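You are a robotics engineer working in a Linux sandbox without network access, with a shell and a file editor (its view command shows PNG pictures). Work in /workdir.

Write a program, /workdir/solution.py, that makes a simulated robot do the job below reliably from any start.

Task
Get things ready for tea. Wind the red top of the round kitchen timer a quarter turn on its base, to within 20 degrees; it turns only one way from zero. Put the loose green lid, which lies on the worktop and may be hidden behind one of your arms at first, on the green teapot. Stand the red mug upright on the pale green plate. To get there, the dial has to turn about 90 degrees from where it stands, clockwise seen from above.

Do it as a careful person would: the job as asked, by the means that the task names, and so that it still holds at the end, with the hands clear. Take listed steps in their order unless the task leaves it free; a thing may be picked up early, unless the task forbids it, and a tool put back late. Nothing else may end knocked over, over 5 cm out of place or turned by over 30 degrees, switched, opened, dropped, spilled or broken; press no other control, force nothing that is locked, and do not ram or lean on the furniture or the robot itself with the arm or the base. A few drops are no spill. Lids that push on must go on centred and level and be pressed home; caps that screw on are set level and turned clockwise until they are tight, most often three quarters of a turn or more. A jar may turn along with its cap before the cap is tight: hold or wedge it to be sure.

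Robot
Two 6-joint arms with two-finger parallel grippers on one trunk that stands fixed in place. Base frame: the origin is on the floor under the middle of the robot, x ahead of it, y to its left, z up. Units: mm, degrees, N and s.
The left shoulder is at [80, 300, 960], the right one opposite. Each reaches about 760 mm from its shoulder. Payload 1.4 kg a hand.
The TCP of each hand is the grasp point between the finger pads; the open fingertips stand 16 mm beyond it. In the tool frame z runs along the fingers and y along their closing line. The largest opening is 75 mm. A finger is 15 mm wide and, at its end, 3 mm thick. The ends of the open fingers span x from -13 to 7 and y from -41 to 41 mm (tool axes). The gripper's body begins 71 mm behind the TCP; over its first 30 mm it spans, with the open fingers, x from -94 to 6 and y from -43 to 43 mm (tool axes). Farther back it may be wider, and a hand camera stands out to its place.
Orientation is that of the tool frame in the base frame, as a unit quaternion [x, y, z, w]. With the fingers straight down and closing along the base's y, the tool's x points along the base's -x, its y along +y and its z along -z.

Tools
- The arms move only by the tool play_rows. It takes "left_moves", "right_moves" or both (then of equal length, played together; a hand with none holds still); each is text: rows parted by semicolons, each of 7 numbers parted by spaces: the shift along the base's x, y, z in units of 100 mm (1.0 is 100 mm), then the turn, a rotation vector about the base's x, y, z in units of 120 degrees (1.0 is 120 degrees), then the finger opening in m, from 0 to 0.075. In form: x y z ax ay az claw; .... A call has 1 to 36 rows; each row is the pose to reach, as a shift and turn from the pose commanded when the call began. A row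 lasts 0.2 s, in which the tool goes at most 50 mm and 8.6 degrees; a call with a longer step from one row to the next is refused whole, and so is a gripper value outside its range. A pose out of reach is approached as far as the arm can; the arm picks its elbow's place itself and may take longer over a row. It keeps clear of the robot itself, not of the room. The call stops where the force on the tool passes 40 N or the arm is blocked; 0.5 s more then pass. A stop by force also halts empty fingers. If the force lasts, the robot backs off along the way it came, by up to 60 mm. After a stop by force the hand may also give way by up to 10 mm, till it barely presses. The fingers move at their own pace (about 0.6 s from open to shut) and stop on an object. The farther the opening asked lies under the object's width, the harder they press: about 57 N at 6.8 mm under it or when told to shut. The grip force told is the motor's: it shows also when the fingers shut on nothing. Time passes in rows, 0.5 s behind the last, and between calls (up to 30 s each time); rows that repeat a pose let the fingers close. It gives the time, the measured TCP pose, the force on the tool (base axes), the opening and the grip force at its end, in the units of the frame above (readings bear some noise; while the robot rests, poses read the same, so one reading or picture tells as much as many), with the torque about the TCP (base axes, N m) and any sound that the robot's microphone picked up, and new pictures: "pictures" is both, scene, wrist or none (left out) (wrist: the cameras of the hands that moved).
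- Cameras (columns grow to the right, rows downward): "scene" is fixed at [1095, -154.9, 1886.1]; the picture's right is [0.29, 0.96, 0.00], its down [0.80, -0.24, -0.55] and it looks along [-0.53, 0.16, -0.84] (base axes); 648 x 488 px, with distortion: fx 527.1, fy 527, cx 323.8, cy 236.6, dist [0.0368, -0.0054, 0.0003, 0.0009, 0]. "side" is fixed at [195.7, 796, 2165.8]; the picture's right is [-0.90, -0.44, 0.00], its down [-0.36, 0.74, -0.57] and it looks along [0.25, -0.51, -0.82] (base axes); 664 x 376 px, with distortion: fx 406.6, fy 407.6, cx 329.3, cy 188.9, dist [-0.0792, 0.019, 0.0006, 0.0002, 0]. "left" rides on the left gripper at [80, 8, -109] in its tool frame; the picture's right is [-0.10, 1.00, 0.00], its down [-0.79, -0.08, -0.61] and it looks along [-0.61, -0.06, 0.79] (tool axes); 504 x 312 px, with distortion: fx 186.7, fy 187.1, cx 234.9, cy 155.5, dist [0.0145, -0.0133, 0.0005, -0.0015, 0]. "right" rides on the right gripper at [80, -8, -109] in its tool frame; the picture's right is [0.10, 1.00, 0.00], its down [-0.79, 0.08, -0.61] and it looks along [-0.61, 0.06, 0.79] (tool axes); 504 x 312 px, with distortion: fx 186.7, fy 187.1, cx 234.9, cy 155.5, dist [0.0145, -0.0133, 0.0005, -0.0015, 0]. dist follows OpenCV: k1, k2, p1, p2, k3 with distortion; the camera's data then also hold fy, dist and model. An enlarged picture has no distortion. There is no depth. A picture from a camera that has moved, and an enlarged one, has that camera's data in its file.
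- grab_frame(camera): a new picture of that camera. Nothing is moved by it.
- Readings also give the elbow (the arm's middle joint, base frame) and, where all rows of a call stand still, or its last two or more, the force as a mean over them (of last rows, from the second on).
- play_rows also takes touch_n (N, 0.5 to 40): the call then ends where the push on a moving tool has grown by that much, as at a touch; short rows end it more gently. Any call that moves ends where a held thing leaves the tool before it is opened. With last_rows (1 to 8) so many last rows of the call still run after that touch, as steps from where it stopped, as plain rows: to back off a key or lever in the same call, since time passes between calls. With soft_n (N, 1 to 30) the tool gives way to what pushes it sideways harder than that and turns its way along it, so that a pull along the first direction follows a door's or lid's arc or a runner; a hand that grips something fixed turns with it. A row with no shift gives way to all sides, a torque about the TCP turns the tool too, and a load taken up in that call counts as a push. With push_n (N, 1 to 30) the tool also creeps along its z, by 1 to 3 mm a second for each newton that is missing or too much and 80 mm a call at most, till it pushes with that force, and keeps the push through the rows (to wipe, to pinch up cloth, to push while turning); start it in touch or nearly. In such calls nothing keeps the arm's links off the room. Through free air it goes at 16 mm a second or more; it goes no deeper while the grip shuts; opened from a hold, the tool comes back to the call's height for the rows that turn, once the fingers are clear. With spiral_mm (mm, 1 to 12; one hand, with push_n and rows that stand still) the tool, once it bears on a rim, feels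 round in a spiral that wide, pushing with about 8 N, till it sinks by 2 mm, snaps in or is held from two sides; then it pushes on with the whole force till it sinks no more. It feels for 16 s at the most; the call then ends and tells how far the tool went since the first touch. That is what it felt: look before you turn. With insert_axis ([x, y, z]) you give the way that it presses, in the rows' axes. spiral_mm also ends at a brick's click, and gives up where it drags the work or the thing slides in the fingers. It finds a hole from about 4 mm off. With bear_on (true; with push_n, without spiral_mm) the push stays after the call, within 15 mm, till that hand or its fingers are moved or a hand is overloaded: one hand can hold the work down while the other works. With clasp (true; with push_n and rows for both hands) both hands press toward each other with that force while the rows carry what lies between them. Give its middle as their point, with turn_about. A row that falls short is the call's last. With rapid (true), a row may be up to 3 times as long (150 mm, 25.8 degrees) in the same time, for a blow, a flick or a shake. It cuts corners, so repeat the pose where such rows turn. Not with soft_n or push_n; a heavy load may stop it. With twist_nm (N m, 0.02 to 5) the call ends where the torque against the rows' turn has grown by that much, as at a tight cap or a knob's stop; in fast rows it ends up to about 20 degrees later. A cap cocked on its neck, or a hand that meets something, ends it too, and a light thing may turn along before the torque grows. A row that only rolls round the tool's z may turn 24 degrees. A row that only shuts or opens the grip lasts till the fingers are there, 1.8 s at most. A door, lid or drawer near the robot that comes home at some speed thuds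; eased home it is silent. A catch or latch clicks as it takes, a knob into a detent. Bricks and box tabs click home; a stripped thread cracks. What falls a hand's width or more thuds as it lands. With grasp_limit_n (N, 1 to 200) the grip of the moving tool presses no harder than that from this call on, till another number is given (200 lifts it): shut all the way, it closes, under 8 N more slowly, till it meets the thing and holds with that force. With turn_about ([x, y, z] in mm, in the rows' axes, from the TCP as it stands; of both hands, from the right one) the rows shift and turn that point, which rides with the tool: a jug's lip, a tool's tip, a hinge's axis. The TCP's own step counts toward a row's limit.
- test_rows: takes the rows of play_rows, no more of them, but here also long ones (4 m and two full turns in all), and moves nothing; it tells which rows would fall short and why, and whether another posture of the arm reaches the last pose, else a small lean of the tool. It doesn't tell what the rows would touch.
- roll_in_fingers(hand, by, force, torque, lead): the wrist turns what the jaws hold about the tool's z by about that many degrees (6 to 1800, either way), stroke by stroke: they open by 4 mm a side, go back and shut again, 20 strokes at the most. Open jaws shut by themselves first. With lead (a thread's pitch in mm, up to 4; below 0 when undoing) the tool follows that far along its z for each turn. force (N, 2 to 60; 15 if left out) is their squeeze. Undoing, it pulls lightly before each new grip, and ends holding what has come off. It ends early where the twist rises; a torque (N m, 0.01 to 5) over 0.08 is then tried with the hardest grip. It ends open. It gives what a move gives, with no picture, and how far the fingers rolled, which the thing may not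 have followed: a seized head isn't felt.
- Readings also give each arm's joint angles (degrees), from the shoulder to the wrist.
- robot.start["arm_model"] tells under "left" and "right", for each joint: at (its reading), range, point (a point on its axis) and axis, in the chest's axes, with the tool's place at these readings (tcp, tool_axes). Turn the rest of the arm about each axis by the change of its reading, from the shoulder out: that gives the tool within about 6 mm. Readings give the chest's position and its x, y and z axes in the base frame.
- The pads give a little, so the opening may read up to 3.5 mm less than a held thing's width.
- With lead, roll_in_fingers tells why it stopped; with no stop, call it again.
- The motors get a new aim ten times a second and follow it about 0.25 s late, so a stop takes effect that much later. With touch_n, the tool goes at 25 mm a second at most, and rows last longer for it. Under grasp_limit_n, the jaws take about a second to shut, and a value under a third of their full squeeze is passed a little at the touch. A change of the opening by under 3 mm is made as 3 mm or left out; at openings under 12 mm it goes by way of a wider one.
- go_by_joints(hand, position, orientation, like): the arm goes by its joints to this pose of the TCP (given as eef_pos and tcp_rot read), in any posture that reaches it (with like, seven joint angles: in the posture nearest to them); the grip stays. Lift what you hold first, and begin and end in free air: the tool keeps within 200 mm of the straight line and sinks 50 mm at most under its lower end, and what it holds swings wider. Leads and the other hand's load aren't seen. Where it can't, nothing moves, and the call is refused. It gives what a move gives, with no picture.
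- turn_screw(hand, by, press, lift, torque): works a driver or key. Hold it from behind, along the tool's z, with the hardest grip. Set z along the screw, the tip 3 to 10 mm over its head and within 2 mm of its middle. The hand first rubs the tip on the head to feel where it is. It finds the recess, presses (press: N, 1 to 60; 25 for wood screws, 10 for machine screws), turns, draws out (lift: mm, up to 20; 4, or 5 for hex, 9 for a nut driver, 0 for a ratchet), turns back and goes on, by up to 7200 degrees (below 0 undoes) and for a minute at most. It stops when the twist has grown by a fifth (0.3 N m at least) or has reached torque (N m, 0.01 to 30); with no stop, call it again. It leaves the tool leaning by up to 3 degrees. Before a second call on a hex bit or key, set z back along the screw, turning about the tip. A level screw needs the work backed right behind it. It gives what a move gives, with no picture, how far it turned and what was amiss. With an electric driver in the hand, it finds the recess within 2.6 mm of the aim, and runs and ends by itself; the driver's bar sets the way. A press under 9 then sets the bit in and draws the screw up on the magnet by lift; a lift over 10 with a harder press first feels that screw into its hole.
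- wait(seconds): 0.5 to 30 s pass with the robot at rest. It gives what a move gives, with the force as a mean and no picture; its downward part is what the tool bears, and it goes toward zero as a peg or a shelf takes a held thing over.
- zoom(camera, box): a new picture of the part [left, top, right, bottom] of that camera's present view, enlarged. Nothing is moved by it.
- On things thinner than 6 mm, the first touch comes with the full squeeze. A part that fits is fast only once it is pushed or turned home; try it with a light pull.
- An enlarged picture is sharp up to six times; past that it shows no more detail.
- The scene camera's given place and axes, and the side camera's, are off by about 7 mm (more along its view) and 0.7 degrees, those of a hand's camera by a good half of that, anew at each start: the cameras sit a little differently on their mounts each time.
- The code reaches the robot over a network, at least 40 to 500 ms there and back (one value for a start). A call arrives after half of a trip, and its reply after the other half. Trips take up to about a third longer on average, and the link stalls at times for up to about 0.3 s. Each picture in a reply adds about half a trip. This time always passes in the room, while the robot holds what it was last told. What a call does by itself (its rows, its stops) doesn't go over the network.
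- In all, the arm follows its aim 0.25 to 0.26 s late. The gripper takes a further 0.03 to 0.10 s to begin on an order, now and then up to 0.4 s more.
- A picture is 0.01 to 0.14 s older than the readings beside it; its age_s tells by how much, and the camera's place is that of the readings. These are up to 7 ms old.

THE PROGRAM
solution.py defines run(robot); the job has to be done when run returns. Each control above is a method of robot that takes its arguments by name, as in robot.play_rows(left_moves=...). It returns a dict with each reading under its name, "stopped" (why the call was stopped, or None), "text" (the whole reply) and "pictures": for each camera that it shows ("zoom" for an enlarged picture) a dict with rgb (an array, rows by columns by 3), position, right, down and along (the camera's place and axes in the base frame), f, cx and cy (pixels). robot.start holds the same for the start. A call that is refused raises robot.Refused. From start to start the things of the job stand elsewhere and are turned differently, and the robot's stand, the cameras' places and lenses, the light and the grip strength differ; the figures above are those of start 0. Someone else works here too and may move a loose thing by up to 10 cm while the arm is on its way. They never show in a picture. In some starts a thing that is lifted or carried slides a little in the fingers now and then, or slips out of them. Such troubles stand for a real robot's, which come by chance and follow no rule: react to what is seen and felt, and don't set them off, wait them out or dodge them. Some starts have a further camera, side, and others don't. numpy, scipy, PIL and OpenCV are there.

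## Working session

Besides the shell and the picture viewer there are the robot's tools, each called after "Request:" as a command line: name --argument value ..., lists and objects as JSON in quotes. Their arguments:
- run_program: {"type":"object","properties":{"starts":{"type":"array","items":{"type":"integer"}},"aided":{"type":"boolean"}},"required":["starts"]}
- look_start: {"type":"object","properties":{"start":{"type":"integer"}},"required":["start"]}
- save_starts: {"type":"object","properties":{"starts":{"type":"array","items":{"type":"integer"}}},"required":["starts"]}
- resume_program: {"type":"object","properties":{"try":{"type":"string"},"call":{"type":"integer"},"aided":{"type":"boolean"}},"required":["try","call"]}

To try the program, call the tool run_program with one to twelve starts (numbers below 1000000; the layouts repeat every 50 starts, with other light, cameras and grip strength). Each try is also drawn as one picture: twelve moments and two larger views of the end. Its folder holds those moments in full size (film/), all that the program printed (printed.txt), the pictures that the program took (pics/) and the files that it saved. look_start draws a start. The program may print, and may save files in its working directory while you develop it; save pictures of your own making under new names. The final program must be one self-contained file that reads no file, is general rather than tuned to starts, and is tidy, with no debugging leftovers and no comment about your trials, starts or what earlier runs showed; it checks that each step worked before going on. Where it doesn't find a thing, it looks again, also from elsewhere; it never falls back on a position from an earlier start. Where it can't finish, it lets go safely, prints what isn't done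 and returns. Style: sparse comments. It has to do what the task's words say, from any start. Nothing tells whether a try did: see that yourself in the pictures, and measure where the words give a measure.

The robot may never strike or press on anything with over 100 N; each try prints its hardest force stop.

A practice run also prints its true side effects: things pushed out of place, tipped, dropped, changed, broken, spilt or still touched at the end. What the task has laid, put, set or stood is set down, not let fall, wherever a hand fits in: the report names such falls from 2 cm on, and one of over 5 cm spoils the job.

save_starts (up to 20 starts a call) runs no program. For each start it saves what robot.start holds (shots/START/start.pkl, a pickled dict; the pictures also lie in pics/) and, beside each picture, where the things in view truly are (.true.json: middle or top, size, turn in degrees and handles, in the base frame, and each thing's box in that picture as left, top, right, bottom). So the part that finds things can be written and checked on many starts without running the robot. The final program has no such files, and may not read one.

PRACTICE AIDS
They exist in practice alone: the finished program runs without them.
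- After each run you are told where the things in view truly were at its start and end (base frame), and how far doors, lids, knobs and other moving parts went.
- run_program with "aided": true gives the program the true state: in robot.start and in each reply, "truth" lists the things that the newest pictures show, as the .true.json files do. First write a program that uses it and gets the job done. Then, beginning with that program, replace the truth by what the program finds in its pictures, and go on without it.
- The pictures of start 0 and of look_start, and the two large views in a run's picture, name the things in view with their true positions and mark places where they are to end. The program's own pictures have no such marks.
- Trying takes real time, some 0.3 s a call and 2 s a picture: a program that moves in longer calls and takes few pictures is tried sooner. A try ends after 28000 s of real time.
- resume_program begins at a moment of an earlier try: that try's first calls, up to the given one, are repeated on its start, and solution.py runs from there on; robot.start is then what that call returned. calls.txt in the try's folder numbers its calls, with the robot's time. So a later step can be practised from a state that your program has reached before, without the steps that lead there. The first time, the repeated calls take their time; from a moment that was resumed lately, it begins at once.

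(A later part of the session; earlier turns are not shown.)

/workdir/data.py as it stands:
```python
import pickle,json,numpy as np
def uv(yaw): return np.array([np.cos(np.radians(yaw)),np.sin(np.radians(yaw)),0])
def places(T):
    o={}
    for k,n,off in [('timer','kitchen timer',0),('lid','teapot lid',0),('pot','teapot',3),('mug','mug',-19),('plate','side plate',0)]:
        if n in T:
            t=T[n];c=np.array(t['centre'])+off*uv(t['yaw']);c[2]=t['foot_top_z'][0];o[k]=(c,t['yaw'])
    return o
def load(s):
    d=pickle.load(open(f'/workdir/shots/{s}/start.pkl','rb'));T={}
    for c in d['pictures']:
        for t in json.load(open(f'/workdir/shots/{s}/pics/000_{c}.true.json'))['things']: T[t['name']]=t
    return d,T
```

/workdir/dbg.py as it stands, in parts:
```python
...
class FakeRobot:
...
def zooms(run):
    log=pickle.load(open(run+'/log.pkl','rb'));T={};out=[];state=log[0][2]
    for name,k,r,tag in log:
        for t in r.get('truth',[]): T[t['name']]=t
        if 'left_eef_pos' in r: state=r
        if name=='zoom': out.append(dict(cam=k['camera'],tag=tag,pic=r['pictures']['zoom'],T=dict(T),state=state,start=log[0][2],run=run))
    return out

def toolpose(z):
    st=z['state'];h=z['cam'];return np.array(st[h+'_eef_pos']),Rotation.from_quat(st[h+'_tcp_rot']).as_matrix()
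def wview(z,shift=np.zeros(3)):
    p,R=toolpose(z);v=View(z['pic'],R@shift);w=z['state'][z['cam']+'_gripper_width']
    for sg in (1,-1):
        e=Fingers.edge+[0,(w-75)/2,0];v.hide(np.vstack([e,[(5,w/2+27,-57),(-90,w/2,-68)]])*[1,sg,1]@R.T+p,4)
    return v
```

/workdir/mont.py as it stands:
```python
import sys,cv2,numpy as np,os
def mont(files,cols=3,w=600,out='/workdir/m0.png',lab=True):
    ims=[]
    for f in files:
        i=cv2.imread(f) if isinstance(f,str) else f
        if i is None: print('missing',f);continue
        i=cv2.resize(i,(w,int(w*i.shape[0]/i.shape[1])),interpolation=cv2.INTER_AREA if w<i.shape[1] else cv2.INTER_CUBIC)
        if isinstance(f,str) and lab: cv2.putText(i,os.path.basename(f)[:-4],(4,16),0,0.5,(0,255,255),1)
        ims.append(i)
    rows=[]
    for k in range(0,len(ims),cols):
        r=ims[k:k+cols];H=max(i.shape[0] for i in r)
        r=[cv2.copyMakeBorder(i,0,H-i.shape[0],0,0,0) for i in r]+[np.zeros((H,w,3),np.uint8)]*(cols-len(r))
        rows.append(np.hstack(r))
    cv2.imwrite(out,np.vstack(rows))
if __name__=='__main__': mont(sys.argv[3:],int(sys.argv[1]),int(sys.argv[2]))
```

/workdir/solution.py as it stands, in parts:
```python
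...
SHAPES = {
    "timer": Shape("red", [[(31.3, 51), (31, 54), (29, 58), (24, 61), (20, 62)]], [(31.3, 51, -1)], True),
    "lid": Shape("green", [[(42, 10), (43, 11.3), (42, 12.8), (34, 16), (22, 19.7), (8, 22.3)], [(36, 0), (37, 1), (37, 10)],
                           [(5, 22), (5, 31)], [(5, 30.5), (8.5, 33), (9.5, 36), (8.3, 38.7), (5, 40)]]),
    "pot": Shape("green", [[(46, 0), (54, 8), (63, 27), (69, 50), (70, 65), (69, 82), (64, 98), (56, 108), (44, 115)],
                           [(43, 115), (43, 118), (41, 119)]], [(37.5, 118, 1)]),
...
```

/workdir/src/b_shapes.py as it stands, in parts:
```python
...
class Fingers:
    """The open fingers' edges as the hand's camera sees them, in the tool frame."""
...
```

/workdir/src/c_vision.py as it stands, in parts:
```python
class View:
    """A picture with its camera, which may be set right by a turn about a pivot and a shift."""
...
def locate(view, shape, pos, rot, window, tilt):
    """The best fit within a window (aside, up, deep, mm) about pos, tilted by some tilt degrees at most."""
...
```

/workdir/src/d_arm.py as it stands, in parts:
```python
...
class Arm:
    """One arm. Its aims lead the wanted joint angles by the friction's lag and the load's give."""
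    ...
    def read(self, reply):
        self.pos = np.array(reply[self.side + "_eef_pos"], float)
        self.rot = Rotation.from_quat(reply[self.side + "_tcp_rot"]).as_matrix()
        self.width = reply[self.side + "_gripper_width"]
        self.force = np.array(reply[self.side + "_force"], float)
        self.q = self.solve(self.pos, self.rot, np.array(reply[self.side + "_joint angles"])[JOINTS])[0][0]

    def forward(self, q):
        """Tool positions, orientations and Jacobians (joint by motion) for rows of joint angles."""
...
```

View /workdir/m0.png

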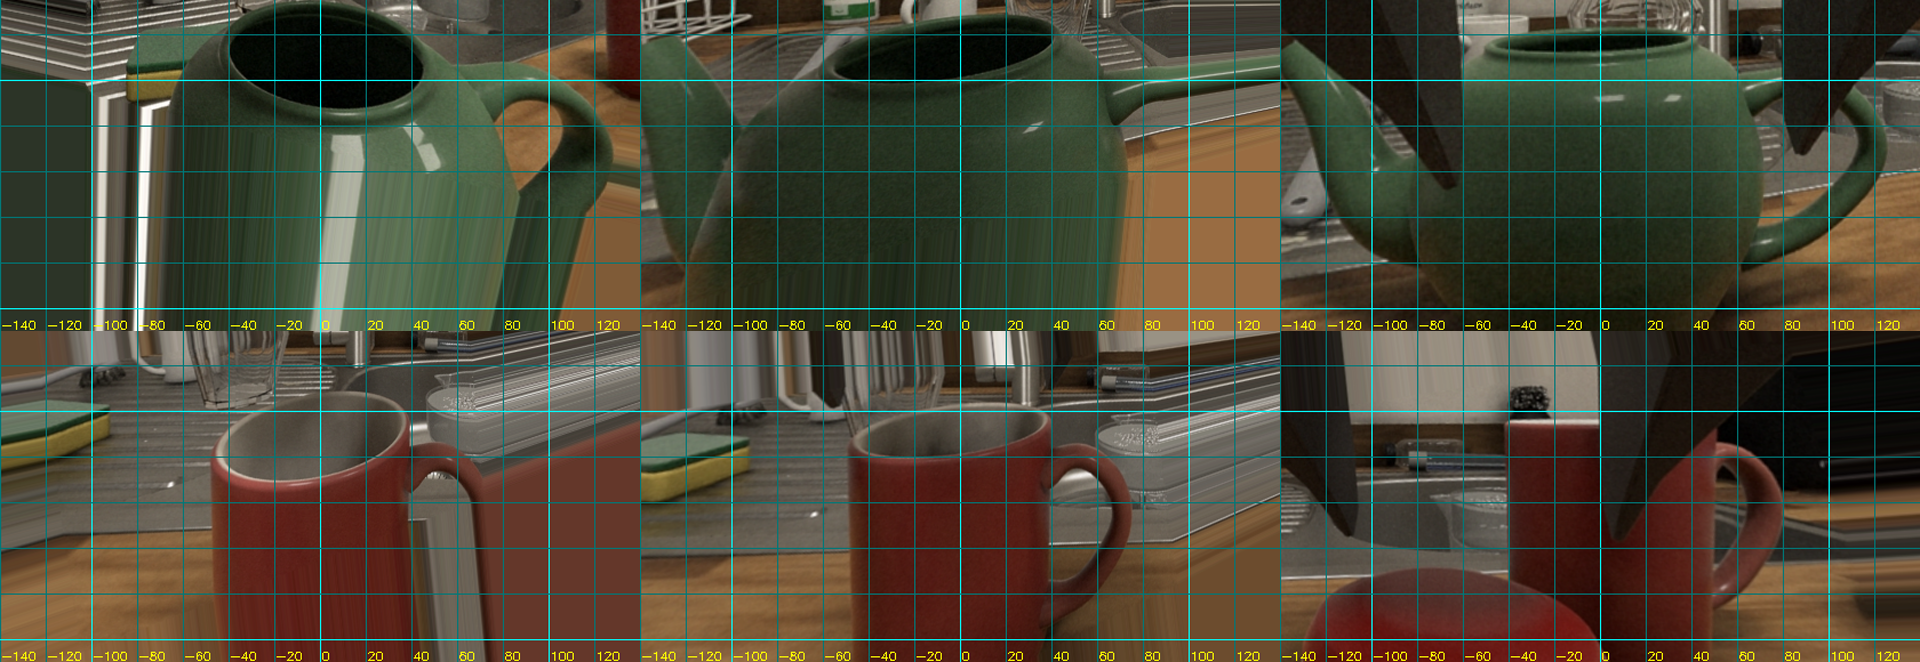

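```bash
cd /workdir && cat > t13.py <<'E'
from dbg import *
from scipy.optimize import least_squares
M=[]
for s in (1,2,8,17):
    Z=zooms(f'runs/012_start{s}')
    for h in ('left','right'):
        zz=[z for z in Z if z['cam']==h];p,R=toolpose(zz[0]);f=locate(View(zz[0]['pic']),Fingers(),p,R,(9,9,12),.01);sh=-(f.pos-p)@R
        A=Arm(FakeRobot(zz[0]['start']),h);D=[]
        for z in zz[1:]:
            k=z['tag'];c=places(z['T'])[k][0];v=wview(z,sh);f=locate(v,SHAPES[k],c,np.eye(3),(30,24,30),5);A.read(z['state'])
            if f.support>.5: D.append((k,A.q.copy(),A.rot.T@(f.pos+f.rot@SHAPES[k].middle-A.pos),A.rot.T@f.rot[:,2],c+SHAPES[k].middle))
        M.append((s,h,A,D))
pickle.dump(M,open('m13.pkl','wb')) if 0 else None
for s,h,A,D in M:
    def res(x):
        o=[]
        for k,q,t,u,c in D:
            (p,),(r,),_=A.forward(q+x[:6]);o.append(np.r_[p+r@t-c,np.degrees(r@u)[:2]*2])
        return np.array(o)
    r0=res(np.zeros(6));x=least_squares(lambda x:np.r_[res(x).ravel(),x*.7],np.zeros(6)).x;r=res(x)
    print(s,h,x)
    for d,a,b in zip(D,r0,r): print('   %-6s'%d[0],d[1].round(0),(a/[1,1,1,2,2]).round(1),(b/[1,1,1,2,2]).round(1))
E
python t13.py
```

```text
1 left [-0.74  1.27 -0.95  1.36 -0.9  -0.11]
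   plate  [ -0. -12. 120.  22. 124.  25.] [ 2.7  1.2  6.3 -2.1 -0.6] [-0.   2.6  0.1 -0.4 -0.1]
   plate  [-36.  -2. 106.  47.  43. -53.] [ 0.3  5.9  3.8 -1.4 -1.2] [-1.9  5.6  1.5 -0.5  0.4]
   plate  [-29. -12. 117.  43.  66. -32.] [ 1.1  4.6  6.3 -1.6 -1.2] [-1.3  4.3  2.6 -0.5  0.3]
   mug    [ 19.  12.  86.  31.  57. -24.] [ 0.8 -2.5  6.6 -1.7  1.6] [-0.6  0.9  0.4 -0.   1.5]
   mug    [29. 18. 75. 50. 97.  9.] [-0.3 -4.1  8.7 -2.4  1.1] [-1.9 -0.5  1.6 -0.6  0.9]
   mug    [ 45.  17.  87.  54. 125.  54.] [-3.  -7.1  7.6 -2.4  1. ] [-3.2 -3.1 -0.8 -0.6  0.3]
   timer  [ 43.  38.  56.  32. 112.  16.] [-1.7 -3.4  7.9 -2.1  1.7] [-0.5  1.7 -2.3 -0.5  0.9]
   timer  [ 44.  31.  74.  21. 112.  15.] [-4.  -4.9  8.2 -2.2  1.7] [-2.  -0.5 -2.  -0.6  0.8]
   timer  [ 51.  33.  75.  35. 124.  37.] [-8.  -5.   9.1 -2.3  1.6] [-5.5 -0.9 -1.8 -0.7  0.7]
1 right [ 0.07  1.12 -1.77  2.14  0.02 -2.48]
   timer  [29. 22. 79. 29. 98.  7.] [-1.5  5.2  4.7 -0.4 -3. ] [-2.4  0.2  1.5  0.3 -0.5]
   timer  [ 31.  21.  84.  31. 103.  12.] [-0.8  4.1  4.9 -1.2 -3.1] [-1.9  1.3  1.8 -0.3 -0.6]
   timer  [ 38.  20.  91.  37. 116.  36.] [-3.1 -0.3  5.3 -1.6 -2.7] [-3.6  1.   2.4 -0.3 -0.2]
   pot    [  1.   8.  80.  49.  74. -16.] [ 3.6  4.6 -1.5 -0.6 -1.8] [ 1.6 -0.4 -2.9  0.2 -0.1]
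   pot    [ -2.  16.  69.  67.  65. -39.] [ 3.2  4.8 -0.7 -0.  -1.1] [-0.9  2.  -2.7  0.5 -0.1]
   pot    [-22.  -3. 108.  49.  46. -55.] [ 8.4  4.4  1.9  0.2 -1.1] [ 5.5  5.   1.   0.3 -0.3]
   lid    [-24.  40.  48.  56.  76. -19.] [ 0.6 -1.   1.7 -1.9 -0.7] [-3.6 -2.7 -1.7 -0.5  0.2]
   lid    [-20.  25.  81.  30.  91.   1.] [ 1.7  0.   2.6 -2.8 -0. ] [-1.1 -1.5 -0.8 -0.8  1. ]
   lid    [-40.  20. 101.  20.  44. -41.] [-1.3 -3.9  2.7 -1.6 -0.4] [-0.6 -4.2 -0.3 -1.1  0.6]
2 left [ 0.1   2.03 -1.76  2.24  0.08 -1.71]
   plate  [-19.  33.  54.  56.  87.  -4.] [ 4.4  5.6 10.2 -2.7  0. ] [-1.6  5.3 -2.2 -0.  -0.2]
   plate  [-22.  13.  94.  23.  80.  -8.] [ 2.3  5.9 13.7 -3.1 -0.1] [-0.6  6.4  1.  -0.5 -0.5]
   plate  [ -3.  24.  78.  46. 126.  43.] [ 6.   0.7  9.9 -3.9  0.6] [ 1.4  0.5 -1.6 -0.3  0. ]
   mug    [ 9. 41. 44. 39. 87. -2.] [ 0.4 -4.3 13.7 -3.4  2.1] [-3.8 -0.2 -1.  -1.2  0.3]
   mug    [ 7. 38. 53. 39. 82. -7.] [-0.1 -0.6 13.3 -3.3  2. ] [-3.5  1.8 -1.2 -1.2  0.5]
   mug    [ 21.  33.  68.  43. 120.  34.] [-3.1 -4.7  8.4 -3.8  2.3] [-4.8 -3.9 -2.6 -0.9  0.3]
   timer  [  8.  19.  83.  33.  56. -29.] [-1.1 -0.5  9.1 -2.2  2.1] [-1.2  1.  -1.  -0.7  0.8]
   timer  [18. 13. 94. 27. 93.  3.] [-1.6 -5.1 10.9 -2.5  2.5] [-2.8 -3.5  0.4 -0.3  0.5]
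   timer  [ 21.  -3. 129.  -3. 100.   7.] [-1.2 -3.8 17.1 -5.   3.3] [ 0.4 -5.4  5.1 -2.9  1. ]
2 right [-0.64 -1.16  0.88 -0.08 -1.92 -1.97]
   pot    [19. 45. 32. 45. 84. -4.] [ 0.5  5.8 -6.1  1.3 -0.6] [-0.   1.2  0.2  0.6 -0.2]
   pot    [ 28.  50.  27.  54. 119.  23.] [ 7.8  2.3 -4.2  0.  -0.6] [ 5.5 -1.   0.3  0.5 -0.2]
   pot    [ 26.  25.  71.  46. 101.  15.] [10.  -2.5 -4.8  2.5  1.3] [ 6.4 -0.4 -1.3  2.6  1.1]
   lid    [-5. 50. 35. 48. 92.  2.] [-1.4  2.4 -4.4  0.   0.1] [-3.9 -0.2  1.7 -0.3  0.2]
   lid    [-6. 47. 44. 48. 87. -3.] [-1.3  1.8 -4.7 -0.1  0.3] [-3.5  0.6  1.6 -0.6  0.2]
   lid    [-22.  37.  71.  35.  46. -44.] [  3.4   3.4 -11.5   1.5   0.4] [ 0.   4.8 -1.2 -0.4  0.4]
8 left [ 0.31  1.07 -0.87  1.01  1.29  0.47]
   plate  [ -8.  41.  50.  47. 134.  38.] [ 1.1  2.5  2.6 -1.   0.3] [-1.8  3.8 -2.3 -0.  -0.3]
   plate  [-26.  39.  47.  59.  74. -21.] [ 2.2  1.9  8.  -2.5 -0.2] [-1.1  3.3 -0.3 -1.  -0.4]
   plate  [-24.  12. 103.   9.  80.  -6.] [ 2.4 -0.7 10.  -2.  -1.1] [ 1.4  1.8  2.  -0.6 -0.9]
   mug    [  6.  32.  53.  48.  77. -12.] [-0.2 -1.5  7.2 -2.2  1.5] [-2.1  0.3  0.3 -1.   0.8]
   mug    [ 9. 34. 51. 56. 89. -2.] [-1.6 -3.2  6.3 -2.2  1.6] [-3.3 -0.9 -0.3 -1.1  0.7]
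   mug    [ 20.   8. 108.  11. 116.  19.] [-2.3 -6.5  5.3 -2.5  1. ] [-2.4 -4.   0.4 -1.7  0.2]
   timer  [ 28.  52.  33.  39. 107.  11.] [-1.4 -2.1  5.5 -1.3  1.3] [-3.  -0.9 -2.3 -0.6  0.5]
   timer  [ 27.  42.  56.  26. 103.   9.] [-0.9 -0.5  5.6 -1.6  1.4] [-1.7  0.7 -2.1 -0.8  0.6]
   timer  [26. 27. 95.  1. 94.  3.] [ 0.4 -3.4  9.  -3.8  2.3] [ 1.8 -1.9  0.6 -2.9  1.5]
8 right [-0.5  -0.23 -0.39  0.56 -0.8   2.57]
   lid    [-7. 52. 38. 30. 89. -1.] [ 0.2 -4.7 -3.3 -0.2  2.3] [-0.7 -1.5  0.2 -0.5 -0.3]
   lid    [ -1.  62.  22.  48. 115.  21.] [-1.5  1.1 -2.7  0.7  2.5] [-0.5  1.6  0.4 -0.4  0.3]
   lid    [ -2.  34.  79.  19. 102.  11.] [ 0.7  1.8 -4.   0.3  2.7] [ 0.5 -0.1 -1.  -0.4  0.3]
17 left [-0.29  0.42 -0.67  0.58 -0.1   3.93]
   plate  [-18.  33.  59.  44.  71. -19.] [ 2.3  5.9  0.9 -0.2 -2.8] [ 0.1  0.9 -0.2  0.6  0.2]
   plate  [-25.  36.  56.  53.  52. -41.] [ 3.3  3.4  0.4 -1.7 -2.5] [-0.4  0.6 -0.4  0.   0.3]
   plate  [-20.  23.  79.  40.  73. -20.] [ 0.8 -2.4  0.1 -0.5 -2.7] [ 0.3 -2.1 -0.4  0.1  0.1]
   mug    [  6.  51.  26.  47.  73. -11.] [ 4.2  6.6  2.3 -2.4 -2.6] [-0.9  0.7  0.6 -0.6  0.3]
   mug    [ 15.  41.  50.  35. 110.  15.] [-1.9  5.2  1.2 -0.2 -3.4] [-0.4  0.3 -0.1 -0.4 -0.2]
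   mug    [ 6. 23. 87. 18. 82. -6.] [-0.4  1.4  1.4 -2.3 -2.5] [ 0.2  2.6  0.3 -1.1  0.4]
   timer  [ 24.  29.  66.  42. 113.  23.] [-1.6  3.5  0.4 -0.4 -3.1] [ 0.1 -1.4 -0.2 -0.4 -0.3]
   timer  [ 23.  30.  66.  49. 107.  23.] [-0.6  2.7  0.9  0.2 -2.7] [ 0.4  0.9  0.2  0.4 -0.3]
   timer  [ 31.  19.  94.  32. 120.  36.] [-2.7 -5.4 -0.1 -0.  -2.7] [-1.2 -2.8 -0.4 -0.3 -0.1]
17 right [-0.38 -1.18  0.49 -0.09 -0.43  2.27]
   lid    [ -2.  52.  39.  33. 102.   8.] [-1.2 -2.1 -8.8  1.4  2. ] [-0.4  0.2  0.8  0.1 -0.1]
   lid    [  1.  51.  44.  36. 112.  17.] [-0.6  1.  -8.7  1.3  2.3] [ 0.4  1.2  0.8 -0.3  0.4]
   lid    [  8.  38.  72.  24. 123.  28.] [  1.    0.5 -10.1   2.1   2.6] [ 0.7 -1.4 -1.6  0.4  0.6]
```

```bash
cd /workdir && cat > t14.py <<'E'
exec(open('t13.py').read().split('for s,h,A,D in M:')[0])
K=['timer','lid','pot','mug','plate'];cam=np.array([80,0,-109.])
def res(x,show=False):
    g=x[:3];sc=x[3:8];o=[];pr=[g*.05,sc*.2,x[8:11]*.2]
    for i,(s,h,A,D) in enumerate(M):
        d=x[11+6*i:17+6*i];pr.append(d*.7)
        for k,q,t,u,c in D:
            p,r,J=A.forward(q);lever=J[0,:,2]/1000   # gravity arm
            (p,),(r,),_=A.forward(q+d+np.r_[0,x[8:11]*lever[1:4],0,0]);t2=cam+(t-cam)*(1+sc[K.index(k)]/100)+g
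            o.append(np.r_[p+r@t2-c,np.degrees(r@u)[:2]*2])
            if show: print(s,h[0],'%-6s'%k,q.round(0),(o[-1]/[1,1,1,2,2]).round(1),(r.T@o[-1][:3]).round(1))
    return np.r_[np.ravel(o),np.concatenate(pr)]
x=least_squares(res,np.zeros(11+6*len(M)),loss='soft_l1').x;r=res(x,True);print(x[:11],r[:5*sum(len(m[3]) for m in M)].reshape(-1,5).std(0));print(x[11:].reshape(-1,6))
E
python t14.py
```

```text
1 l plate  [ -0. -12. 120.  22. 124.  25.] [-2.3  4.1 -0.1  0.4 -0.4] [-0.4  4.6  0.9]
1 l plate  [-36.  -2. 106.  47.  43. -53.] [-1.9  2.   1.7 -0.3  0.2] [ 0.2  0.8 -3.1]
1 l plate  [-29. -12. 117.  43.  66. -32.] [-0.3  1.3  1.2 -0.1  0.1] [-0.3  1.2 -1.3]
1 l mug    [ 19.  12.  86.  31.  57. -24.] [-2.  -1.8 -0.1  0.2  1.1] [-0.2 -2.6  0.5]
1 l mug    [29. 18. 75. 50. 97.  9.] [ 0.7 -1.4  0.4 -0.4  0.4] [-1.2 -1.1  0.3]
1 l mug    [ 45.  17.  87.  54. 125.  54.] [ 1.  -0.6 -0.6 -0.4 -0.2] [-0.2 -0.9  0.9]
1 l timer  [ 43.  38.  56.  32. 112.  16.] [ 0.1  2.3 -0.7 -0.3  0.2] [ 0.8  2.2 -0. ]
1 l timer  [ 44.  31.  74.  21. 112.  15.] [-1.7 -0.1 -0.8 -0.5  0.2] [ 1.5 -0.6 -0.8]
1 l timer  [ 51.  33.  75.  35. 124.  37.] [-3.3 -0.3 -0.1 -0.6  0.1] [ 2.3 -0.4 -2.3]
1 r timer  [29. 22. 79. 29. 98.  7.] [-0.9  1.6 -0.2  0.4 -0.2] [ 0.3  1.8 -0.1]
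1 r timer  [ 31.  21.  84.  31. 103.  12.] [ 0.   2.4 -0.1 -0.2 -0.4] [-0.5  2.3  0.4]
1 r timer  [ 38.  20.  91.  37. 116.  36.] [-0.7  0.5  0.7 -0.3 -0.1] [ 0.1  0.4 -1.1]
1 r pot    [  1.   8.  80.  49.  74. -16.] [ 0.1 -0.3  0.6  0.3  0. ] [-0.4 -0.3 -0.5]
1 r pot    [ -2.  16.  69.  67.  65. -39.] [-0.3 -0.2  0.7  0.4  0.1] [-0.1  0.1 -0.8]
1 r pot    [-22.  -3. 108.  49.  46. -55.] [ 0.2  0.2  0.8  0.3 -0.2] [-0.7 -0.  -0.3]
1 r lid    [-24.  40.  48.  56.  76. -19.] [-0.2 -1.8 -0.8 -0.5  0.4] [ 0.7 -1.8  0.5]
1 r lid    [-20.  25.  81.  30.  91.   1.] [-1.2 -0.2 -1.  -0.6  1.1] [ 1.5 -0.5  0. ]
1 r lid    [-40.  20. 101.  20.  44. -41.] [-2.9 -0.8 -0.8 -1.1  0.7] [ 2.3  0.2 -2.1]
2 l plate  [-19.  33.  54.  56.  87.  -4.] [ 0.3  5.8 -1.2  0.3 -0.3] [-0.6  5.6  1.9]
2 l plate  [-22.  13.  94.  23.  80.  -8.] [-1.2  5.6  1.1 -0.  -0.6] [-0.4  5.7 -1. ]
2 l plate  [ -3.  24.  78.  46. 126.  43.] [ 0.9  3.4 -0.3  0.2 -0.1] [-2.   1.2  2.6]
2 l mug    [ 9. 41. 44. 39. 87. -2.] [-2.2 -0.1 -0.2 -0.8 -0. ] [ 1.4 -0.6 -1.6]
2 l mug    [ 7. 38. 53. 39. 82. -7.] [-1.2  0.9 -0.6 -0.9  0.2] [ 1.4  0.4 -0.7]
2 l mug    [ 21.  33.  68.  43. 120.  34.] [-1.2 -0.3 -1.3 -0.6 -0. ] [1.8 0.1 0.2]
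2 l timer  [  8.  19.  83.  33.  56. -29.] [-1.8 -1.2 -0.1 -0.5  0.6] [ 0.2 -2.2 -0.1]
2 l timer  [18. 13. 94. 27. 93.  3.] [-1.6 -3.5  0.3  0.   0.1] [ 0.2 -3.8 -0.7]
2 l timer  [ 21.  -3. 129.  -3. 100.   7.] [ 0.5 -4.8  4.5 -2.4  0.6] [-4.6 -4.5 -1.7]
2 r pot    [19. 45. 32. 45. 84. -4.] [-0.7  0.2  2.6  1.1 -0.1] [-1.9  0.5 -1.8]
2 r pot    [ 28.  50.  27.  54. 119.  23.] [ 4.2 -0.1  1.5  1.1 -0.2] [-3.6  0.4  2.5]
2 r pot    [ 26.  25.  71.  46. 101.  15.] [ 2.9  0.1 -1.3  3.1  1. ] [-1.4 -0.5  2.8]
2 r lid    [-5. 50. 35. 48. 92.  2.] [-0.9 -0.9  0.4  0.1 -0. ] [ 0.2 -1.  -0.9]
2 r lid    [-6. 47. 44. 48. 87. -3.] [-0.2  0.1 -0.2 -0.3 -0.1] [0.2 0.1 0.1]
2 r lid    [-22.  37.  71.  35.  46. -44.] [ 0.9  4.  -1.5 -0.3  0. ] [-0.6  2.6  3.5]
8 l plate  [ -8.  41.  50.  47. 134.  38.] [-3.3  6.1  0.1  0.4 -0.3] [-2.2  5.6  3.4]
8 l plate  [-26.  39.  47.  59.  74. -21.] [ 0.3  2.4  0.2 -0.5 -0.2] [-0.4  2.4  0. ]
8 l plate  [-24.  12. 103.   9.  80.  -6.] [-0.2  1.   1.   0.  -0.6] [-0.9  1.  -0.6]
8 l mug    [  6.  32.  53.  48.  77. -12.] [-1.  -1.2 -0.2 -0.4  0.7] [ 0.5 -1.5 -0.2]
8 l mug    [ 9. 34. 51. 56. 89. -2.] [-0.4 -1.4 -1.  -0.6  0.6] [ 0.7 -1.4  0.7]
8 l mug    [ 20.   8. 108.  11. 116.  19.] [-0.8 -1.2 -0.3 -1.1 -0. ] [ 0.8 -1.  -0.8]
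8 l timer  [ 28.  52.  33.  39. 107.  11.] [-1.7 -0.1 -0.7 -0.1  0.2] [ 1.5 -0.3 -1. ]
8 l timer  [ 27.  42.  56.  26. 103.   9.] [-0.6  1.5 -1.1 -0.2  0.3] [ 1.4  1.3 -0.1]
8 l timer  [26. 27. 95.  1. 94.  3.] [ 2.5 -1.4  0.5 -2.2  1.2] [-2.  -0.5  2. ]
8 r lid    [-7. 52. 38. 30. 89. -1.] [-0.3 -1.1  0.4 -0.  -0.4] [-0.3 -1.1 -0.4]
8 r lid    [ -1.  62.  22.  48. 115.  21.] [ 0.2  1.5  0.6 -0.1  0.3] [-0.   1.4 -0.8]
8 r lid    [ -2.  34.  79.  19. 102.  11.] [ 0.2 -0.1 -1.9  0.1  0.3] [ 1.3 -0.1  1.5]
17 l plate  [-18.  33.  59.  44.  71. -19.] [ 0.2 -1.1  0.5  1.   0.2] [-0.5 -1.1 -0.1]
17 l plate  [-25.  36.  56.  53.  52. -41.] [-0.1 -2.7  0.8  0.3  0.2] [-1.1 -2.5  0.4]
17 l plate  [-20.  23.  79.  40.  73. -20.] [ 0.3 -4.4 -1.   0.5  0.1] [ 0.4 -4.3  1.3]
17 l mug    [  6.  51.  26.  47.  73. -11.] [ 0.6 -1.3  1.7 -0.2  0.1] [-1.9 -1.1  0.1]
17 l mug    [ 15.  41.  50.  35. 110.  15.] [ 0.5  1.5  0.4  0.1 -0.5] [-0.9  1.3  0.4]
17 l mug    [ 6. 23. 87. 18. 82. -6.] [ 0.6  1.  -0.8 -0.6  0.2] [0.3 1.2 0.7]
17 l timer  [ 24.  29.  66.  42. 113.  23.] [ 0.8  0.3 -0.1 -0.  -0.6] [-0.6  0.2  0.7]
17 l timer  [ 23.  30.  66.  49. 107.  23.] [ 2.3  2.2  0.1  0.6 -0.6] [-2.1  1.8  1.5]
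17 l timer  [ 31.  19.  94.  32. 120.  36.] [-0.3  0.2 -0.5 -0.  -0.5] [0.5 0.3 0.2]
17 r lid    [ -2.  52.  39.  33. 102.   8.] [ 0.   0.2  0.9  0.6 -0.3] [-0.7  0.3 -0.5]
17 r lid    [  1.  51.  44.  36. 112.  17.] [1.  0.8 0.6 0.1 0.3] [-0.7  1.2  0.1]
17 r lid    [  8.  38.  72.  24. 123.  28.] [ 0.  -1.8 -1.9  0.7  0.6] [ 0.8 -1.5  1.9]
[-5.64 -0.49 -0.52  0.67 -1.34 -3.61  1.15 -0.01  0.59 -0.43 -2.6 ] [1.39 2.18 1.08 1.53 0.86]
[[-0.57  1.16  0.01  0.7  -0.71 -0.46]
 [ 0.29  1.01 -0.13  0.46  0.11 -2.63]
 [ 0.06  1.94 -0.84  1.57  0.11 -2.03]
 [-0.76 -0.03  0.74 -0.85 -2.35 -2.08]
 [ 0.29  1.15 -0.21  0.65  1.45  0.61]
 [-0.37  0.59 -0.35 -0.07 -0.63  2.73]
 [-0.17  0.11  0.76 -0.34  0.06  3.84]
 [-0.26 -0.27  0.4  -0.64 -0.11  2.66]]
```

```bash
cd /workdir && python - <<'E'
from dbg import *
for s in (1,2,8,17):
    log=pickle.load(open(f'runs/012_start{s}/log.pkl','rb'));T={}
    for i,(name,k,r,tag) in enumerate(log):
        if 'left_eef_pos' in r: st=r
        for t in r.get('truth',[]):
            if t['name'] in T and np.linalg.norm(np.subtract(t['centre'],T[t['name']][0]['centre']))>3:
                print(s,t['name'],'call',T[t['name']][1],'->',i,T[t['name']][0]['centre'],t['centre'],T[t['name']][0].get('yaw'),t.get('yaw'))
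            T[t['name']]=(t,i)
    print(s,len(log),st['clock'],[ (i,l[0][:4],len(l[2].get('truth',[]))) for i,l in enumerate(log[:20])])
print(log[1][2]['text'][:1500])
print([ (l[2]['pictures']['zoom']['along'],l[2]['pictures']['zoom']['cx']) for l in log if l[0]=='zoom'][2:5], log[0][2]['pictures']['scene']['along'])
print(log[3][2].keys(), log[3][2]['text'][:600])
E
```

```text
1 slice of bread call 13 -> 13 [716.0, 657.0, 926.0] [714.0, 660.0, 913.0] None None
1 slice of bread call 13 -> 14 [714.0, 660.0, 913.0] [716.0, 657.0, 926.0] None None
1 slice of bread call 14 -> 14 [716.0, 657.0, 926.0] [714.0, 660.0, 913.0] None None
1 slice of bread call 14 -> 15 [714.0, 660.0, 913.0] [716.0, 657.0, 926.0] None None
1 slice of bread call 15 -> 15 [716.0, 657.0, 926.0] [714.0, 660.0, 913.0] None None
1 slice of bread call 15 -> 16 [714.0, 660.0, 913.0] [716.0, 657.0, 926.0] None None
1 slice of bread call 16 -> 16 [716.0, 657.0, 926.0] [714.0, 660.0, 913.0] None None
1 slice of bread call 16 -> 17 [714.0, 660.0, 913.0] [716.0, 657.0, 926.0] None None
1 slice of bread call 17 -> 17 [716.0, 657.0, 926.0] [714.0, 660.0, 913.0] None None
1 slice of bread call 17 -> 18 [714.0, 660.0, 913.0] [716.0, 657.0, 926.0] None None
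1 slice of bread call 18 -> 18 [716.0, 657.0, 926.0] [714.0, 660.0, 913.0] None None
1 slice of bread call 18 -> 19 [714.0, 660.0, 913.0] [716.0, 657.0, 926.0] None None
1 slice of bread call 19 -> 19 [716.0, 657.0, 926.0] [714.0, 660.0, 913.0] None None
1 slice of bread call 19 -> 20 [714.0, 660.0, 913.0] [716.0, 657.0, 926.0] None None
1 slice of bread call 20 -> 20 [716.0, 657.0, 926.0] [714.0, 660.0, 913.0] None None
1 teapot call 47 -> 48 [492.0, -256.0, 959.0] [477.0, -212.0, 959.0] -137.0 -137.0
1 teapot call 48 -> 49 [477.0, -212.0, 959.0] [474.0, -203.0, 959.0] -137.0 -137.0
1 63 105.7 [(0, 'star', 7), (1, 'play', 7), (2, 'play', 7), (3, 'zoom', 7), (4, 'play', 6), (5, 'play', 6), (6, 'zoom', 6), (7, 'grab', 6), (8, 'zoom', 6), (9, 'zoom', 6), (10, 'zoom', 6), (11, 'zoom', 6), (12, 'zoom', 6), (13, 'play', 10), (14, 'zoom', 10), (15, 'play', 9), (16, 'zoom', 9), (17, 'play', 10), (18, 'play', 10), (19, 'play', 9)]
2 mug call 26 -> 27 [655.0, 222.0, 947.0] [633.0, 273.0, 947.0] 93.0 95.0
2 55 107.7 [(0, 'star', 6), (1, 'play', 6), (2, 'play', 6), (3, 'zoom', 6), (4, 'play', 6), (5, 'play', 6), (6, 'zoom', 6), (7, 'grab', 6), (8, 'zoom', 6), (9, 'zoom', 6), (10, 'zoom', 6), (11, 'zoom', 6), (12, 'zoom', 6), (13, 'play', 11), (14, 'zoom', 11), (15, 'play', 10), (16, 'zoom', 10), (17, 'play', 10), (18, 'play', 10), (19, 'play', 11)]
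8 slice of bread call 13 -> 13 [866.0, 757.0, 926.0] [864.0, 760.0, 913.0] None None
8 slice of bread call 13 -> 14 [864.0, 760.0, 913.0] [866.0, 757.0, 926.0] None None
8 slice of bread call 14 -> 14 [866.0, 757.0, 926.0] [864.0, 760.0, 913.0] None None
8 slice of bread call 14 -> 15 [864.0, 760.0, 913.0] [866.0, 757.0, 926.0] None None
8 slice of bread call 15 -> 15 [866.0, 757.0, 926.0] [864.0, 760.0, 913.0] None None
8 slice of bread call 15 -> 16 [864.0, 760.0, 913.0] [866.0, 757.0, 926.0] None None
8 slice of bread call 16 -> 16 [866.0, 757.0, 926.0] [864.0, 760.0, 913.0] None None
8 slice of bread call 16 -> 17 [864.0, 760.0, 913.0] [866.0, 757.0, 926.0] None None
8 slice of bread call 17 -> 17 [866.0, 757.0, 926.0] [864.0, 760.0, 913.0] None None
8 slice of bread call 17 -> 18 [864.0, 760.0, 913.0] [866.0, 757.0, 926.0] None None
8 slice of bread call 18 -> 18 [866.0, 757.0, 926.0] [864.0, 760.0, 913.0] None None
8 slice of bread call 18 -> 19 [864.0, 760.0, 913.0] [866.0, 757.0, 926.0] None None
8 slice of bread call 19 -> 19 [866.0, 757.0, 926.0] [864.0, 760.0, 913.0] None None
8 slice of bread call 19 -> 20 [864.0, 760.0, 913.0] [866.0, 757.0, 926.0] None None
8 slice of bread call 20 -> 20 [866.0, 757.0, 926.0] [864.0, 760.0, 913.0] None None
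8 45 77.7 [(0, 'star', 6), (1, 'play', 6), (2, 'play', 6), (3, 'zoom', 6), (4, 'play', 6), (5, 'play', 6), (6, 'zoom', 6), (7, 'grab', 6), (8, 'zoom', 6), (9, 'zoom', 6), (10, 'zoom', 6), (11, 'zoom', 6), (12, 'zoom', 6), (13, 'play', 13), (14, 'zoom', 13), (15, 'play', 8), (16, 'zoom', 8), (17, 'play', 8), (18, 'play', 8), (19, 'play', 7)]
17 47 73.3 [(0, 'star', 6), (1, 'play', 6), (2, 'play', 6), (3, 'zoom', 6), (4, 'play', 6), (5, 'play', 6), (6, 'zoom', 6), (7, 'grab', 6), (8, 'zoom', 6), (9, 'zoom', 6), (10, 'zoom', 6), (11, 'zoom', 6), (12, 'zoom', 6), (13, 'play', 12), (14, 'zoom', 12), (15, 'play', 10), (16, 'zoom', 10), (17, 'play', 10), (18, 'play', 10), (19, 'play', 8)]
clock: 1.6
left_eef_pos: [365.8, 302.5, 974.6]
left_tcp_rot: [0.0, 1.0, 0.003, -0.003]
left_force: [-0.1, -0.4, -3.4]
left_torque: [-0.03, -0.08, -0.03]
left_gripper_width: 74.9
left_finger_force: 0.0
left_joint angles: [-0.2, 17.4, 0.0, 85.7, 77.2, 90.4, -0.2]
left_elbow: [159.0, 299.9, 1212.1]
right_eef_pos: [396.0, -303.1, 884.4]
right_tcp_rot: [0.0, 1.0, -0.004, -0.002]
right_force: [0.9, 0.4, -0.1]
right_torque: [-0.02, 0.01, 0.01]
right_gripper_width: 74.9
right_finger_force: 0.1
right_joint angles: [-0.3, 26.8, 0.0, 93.4, 60.0, 90.4, -0.3]
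right_elbow: [199.1, -300.9, 1196.0]
left joints allow a turn about the tool's z of: [120.0, -120.0]
chest position: [-0.0, -0.0, 960.0]
chest axes: [[1.0, 0.0, 0.0], [0.0, 1.0, 0.0], [0.0, 0.0, 1.0]]
[(array([-0.35, -0.48, -0.81]), 322.3), (array([-0.35, -0.48, -0.81]), 1836.8), (array([-0.35, -0.48, -0.81]), 731.9)] [-0.35 -0.48 -0.81]
dict_keys(['stopped', 'text', '2.89 times; it has an f, cx and cy of its own', 'truth', 'pictures']) 2.89 times; it has an f, cx and cy of its own
```

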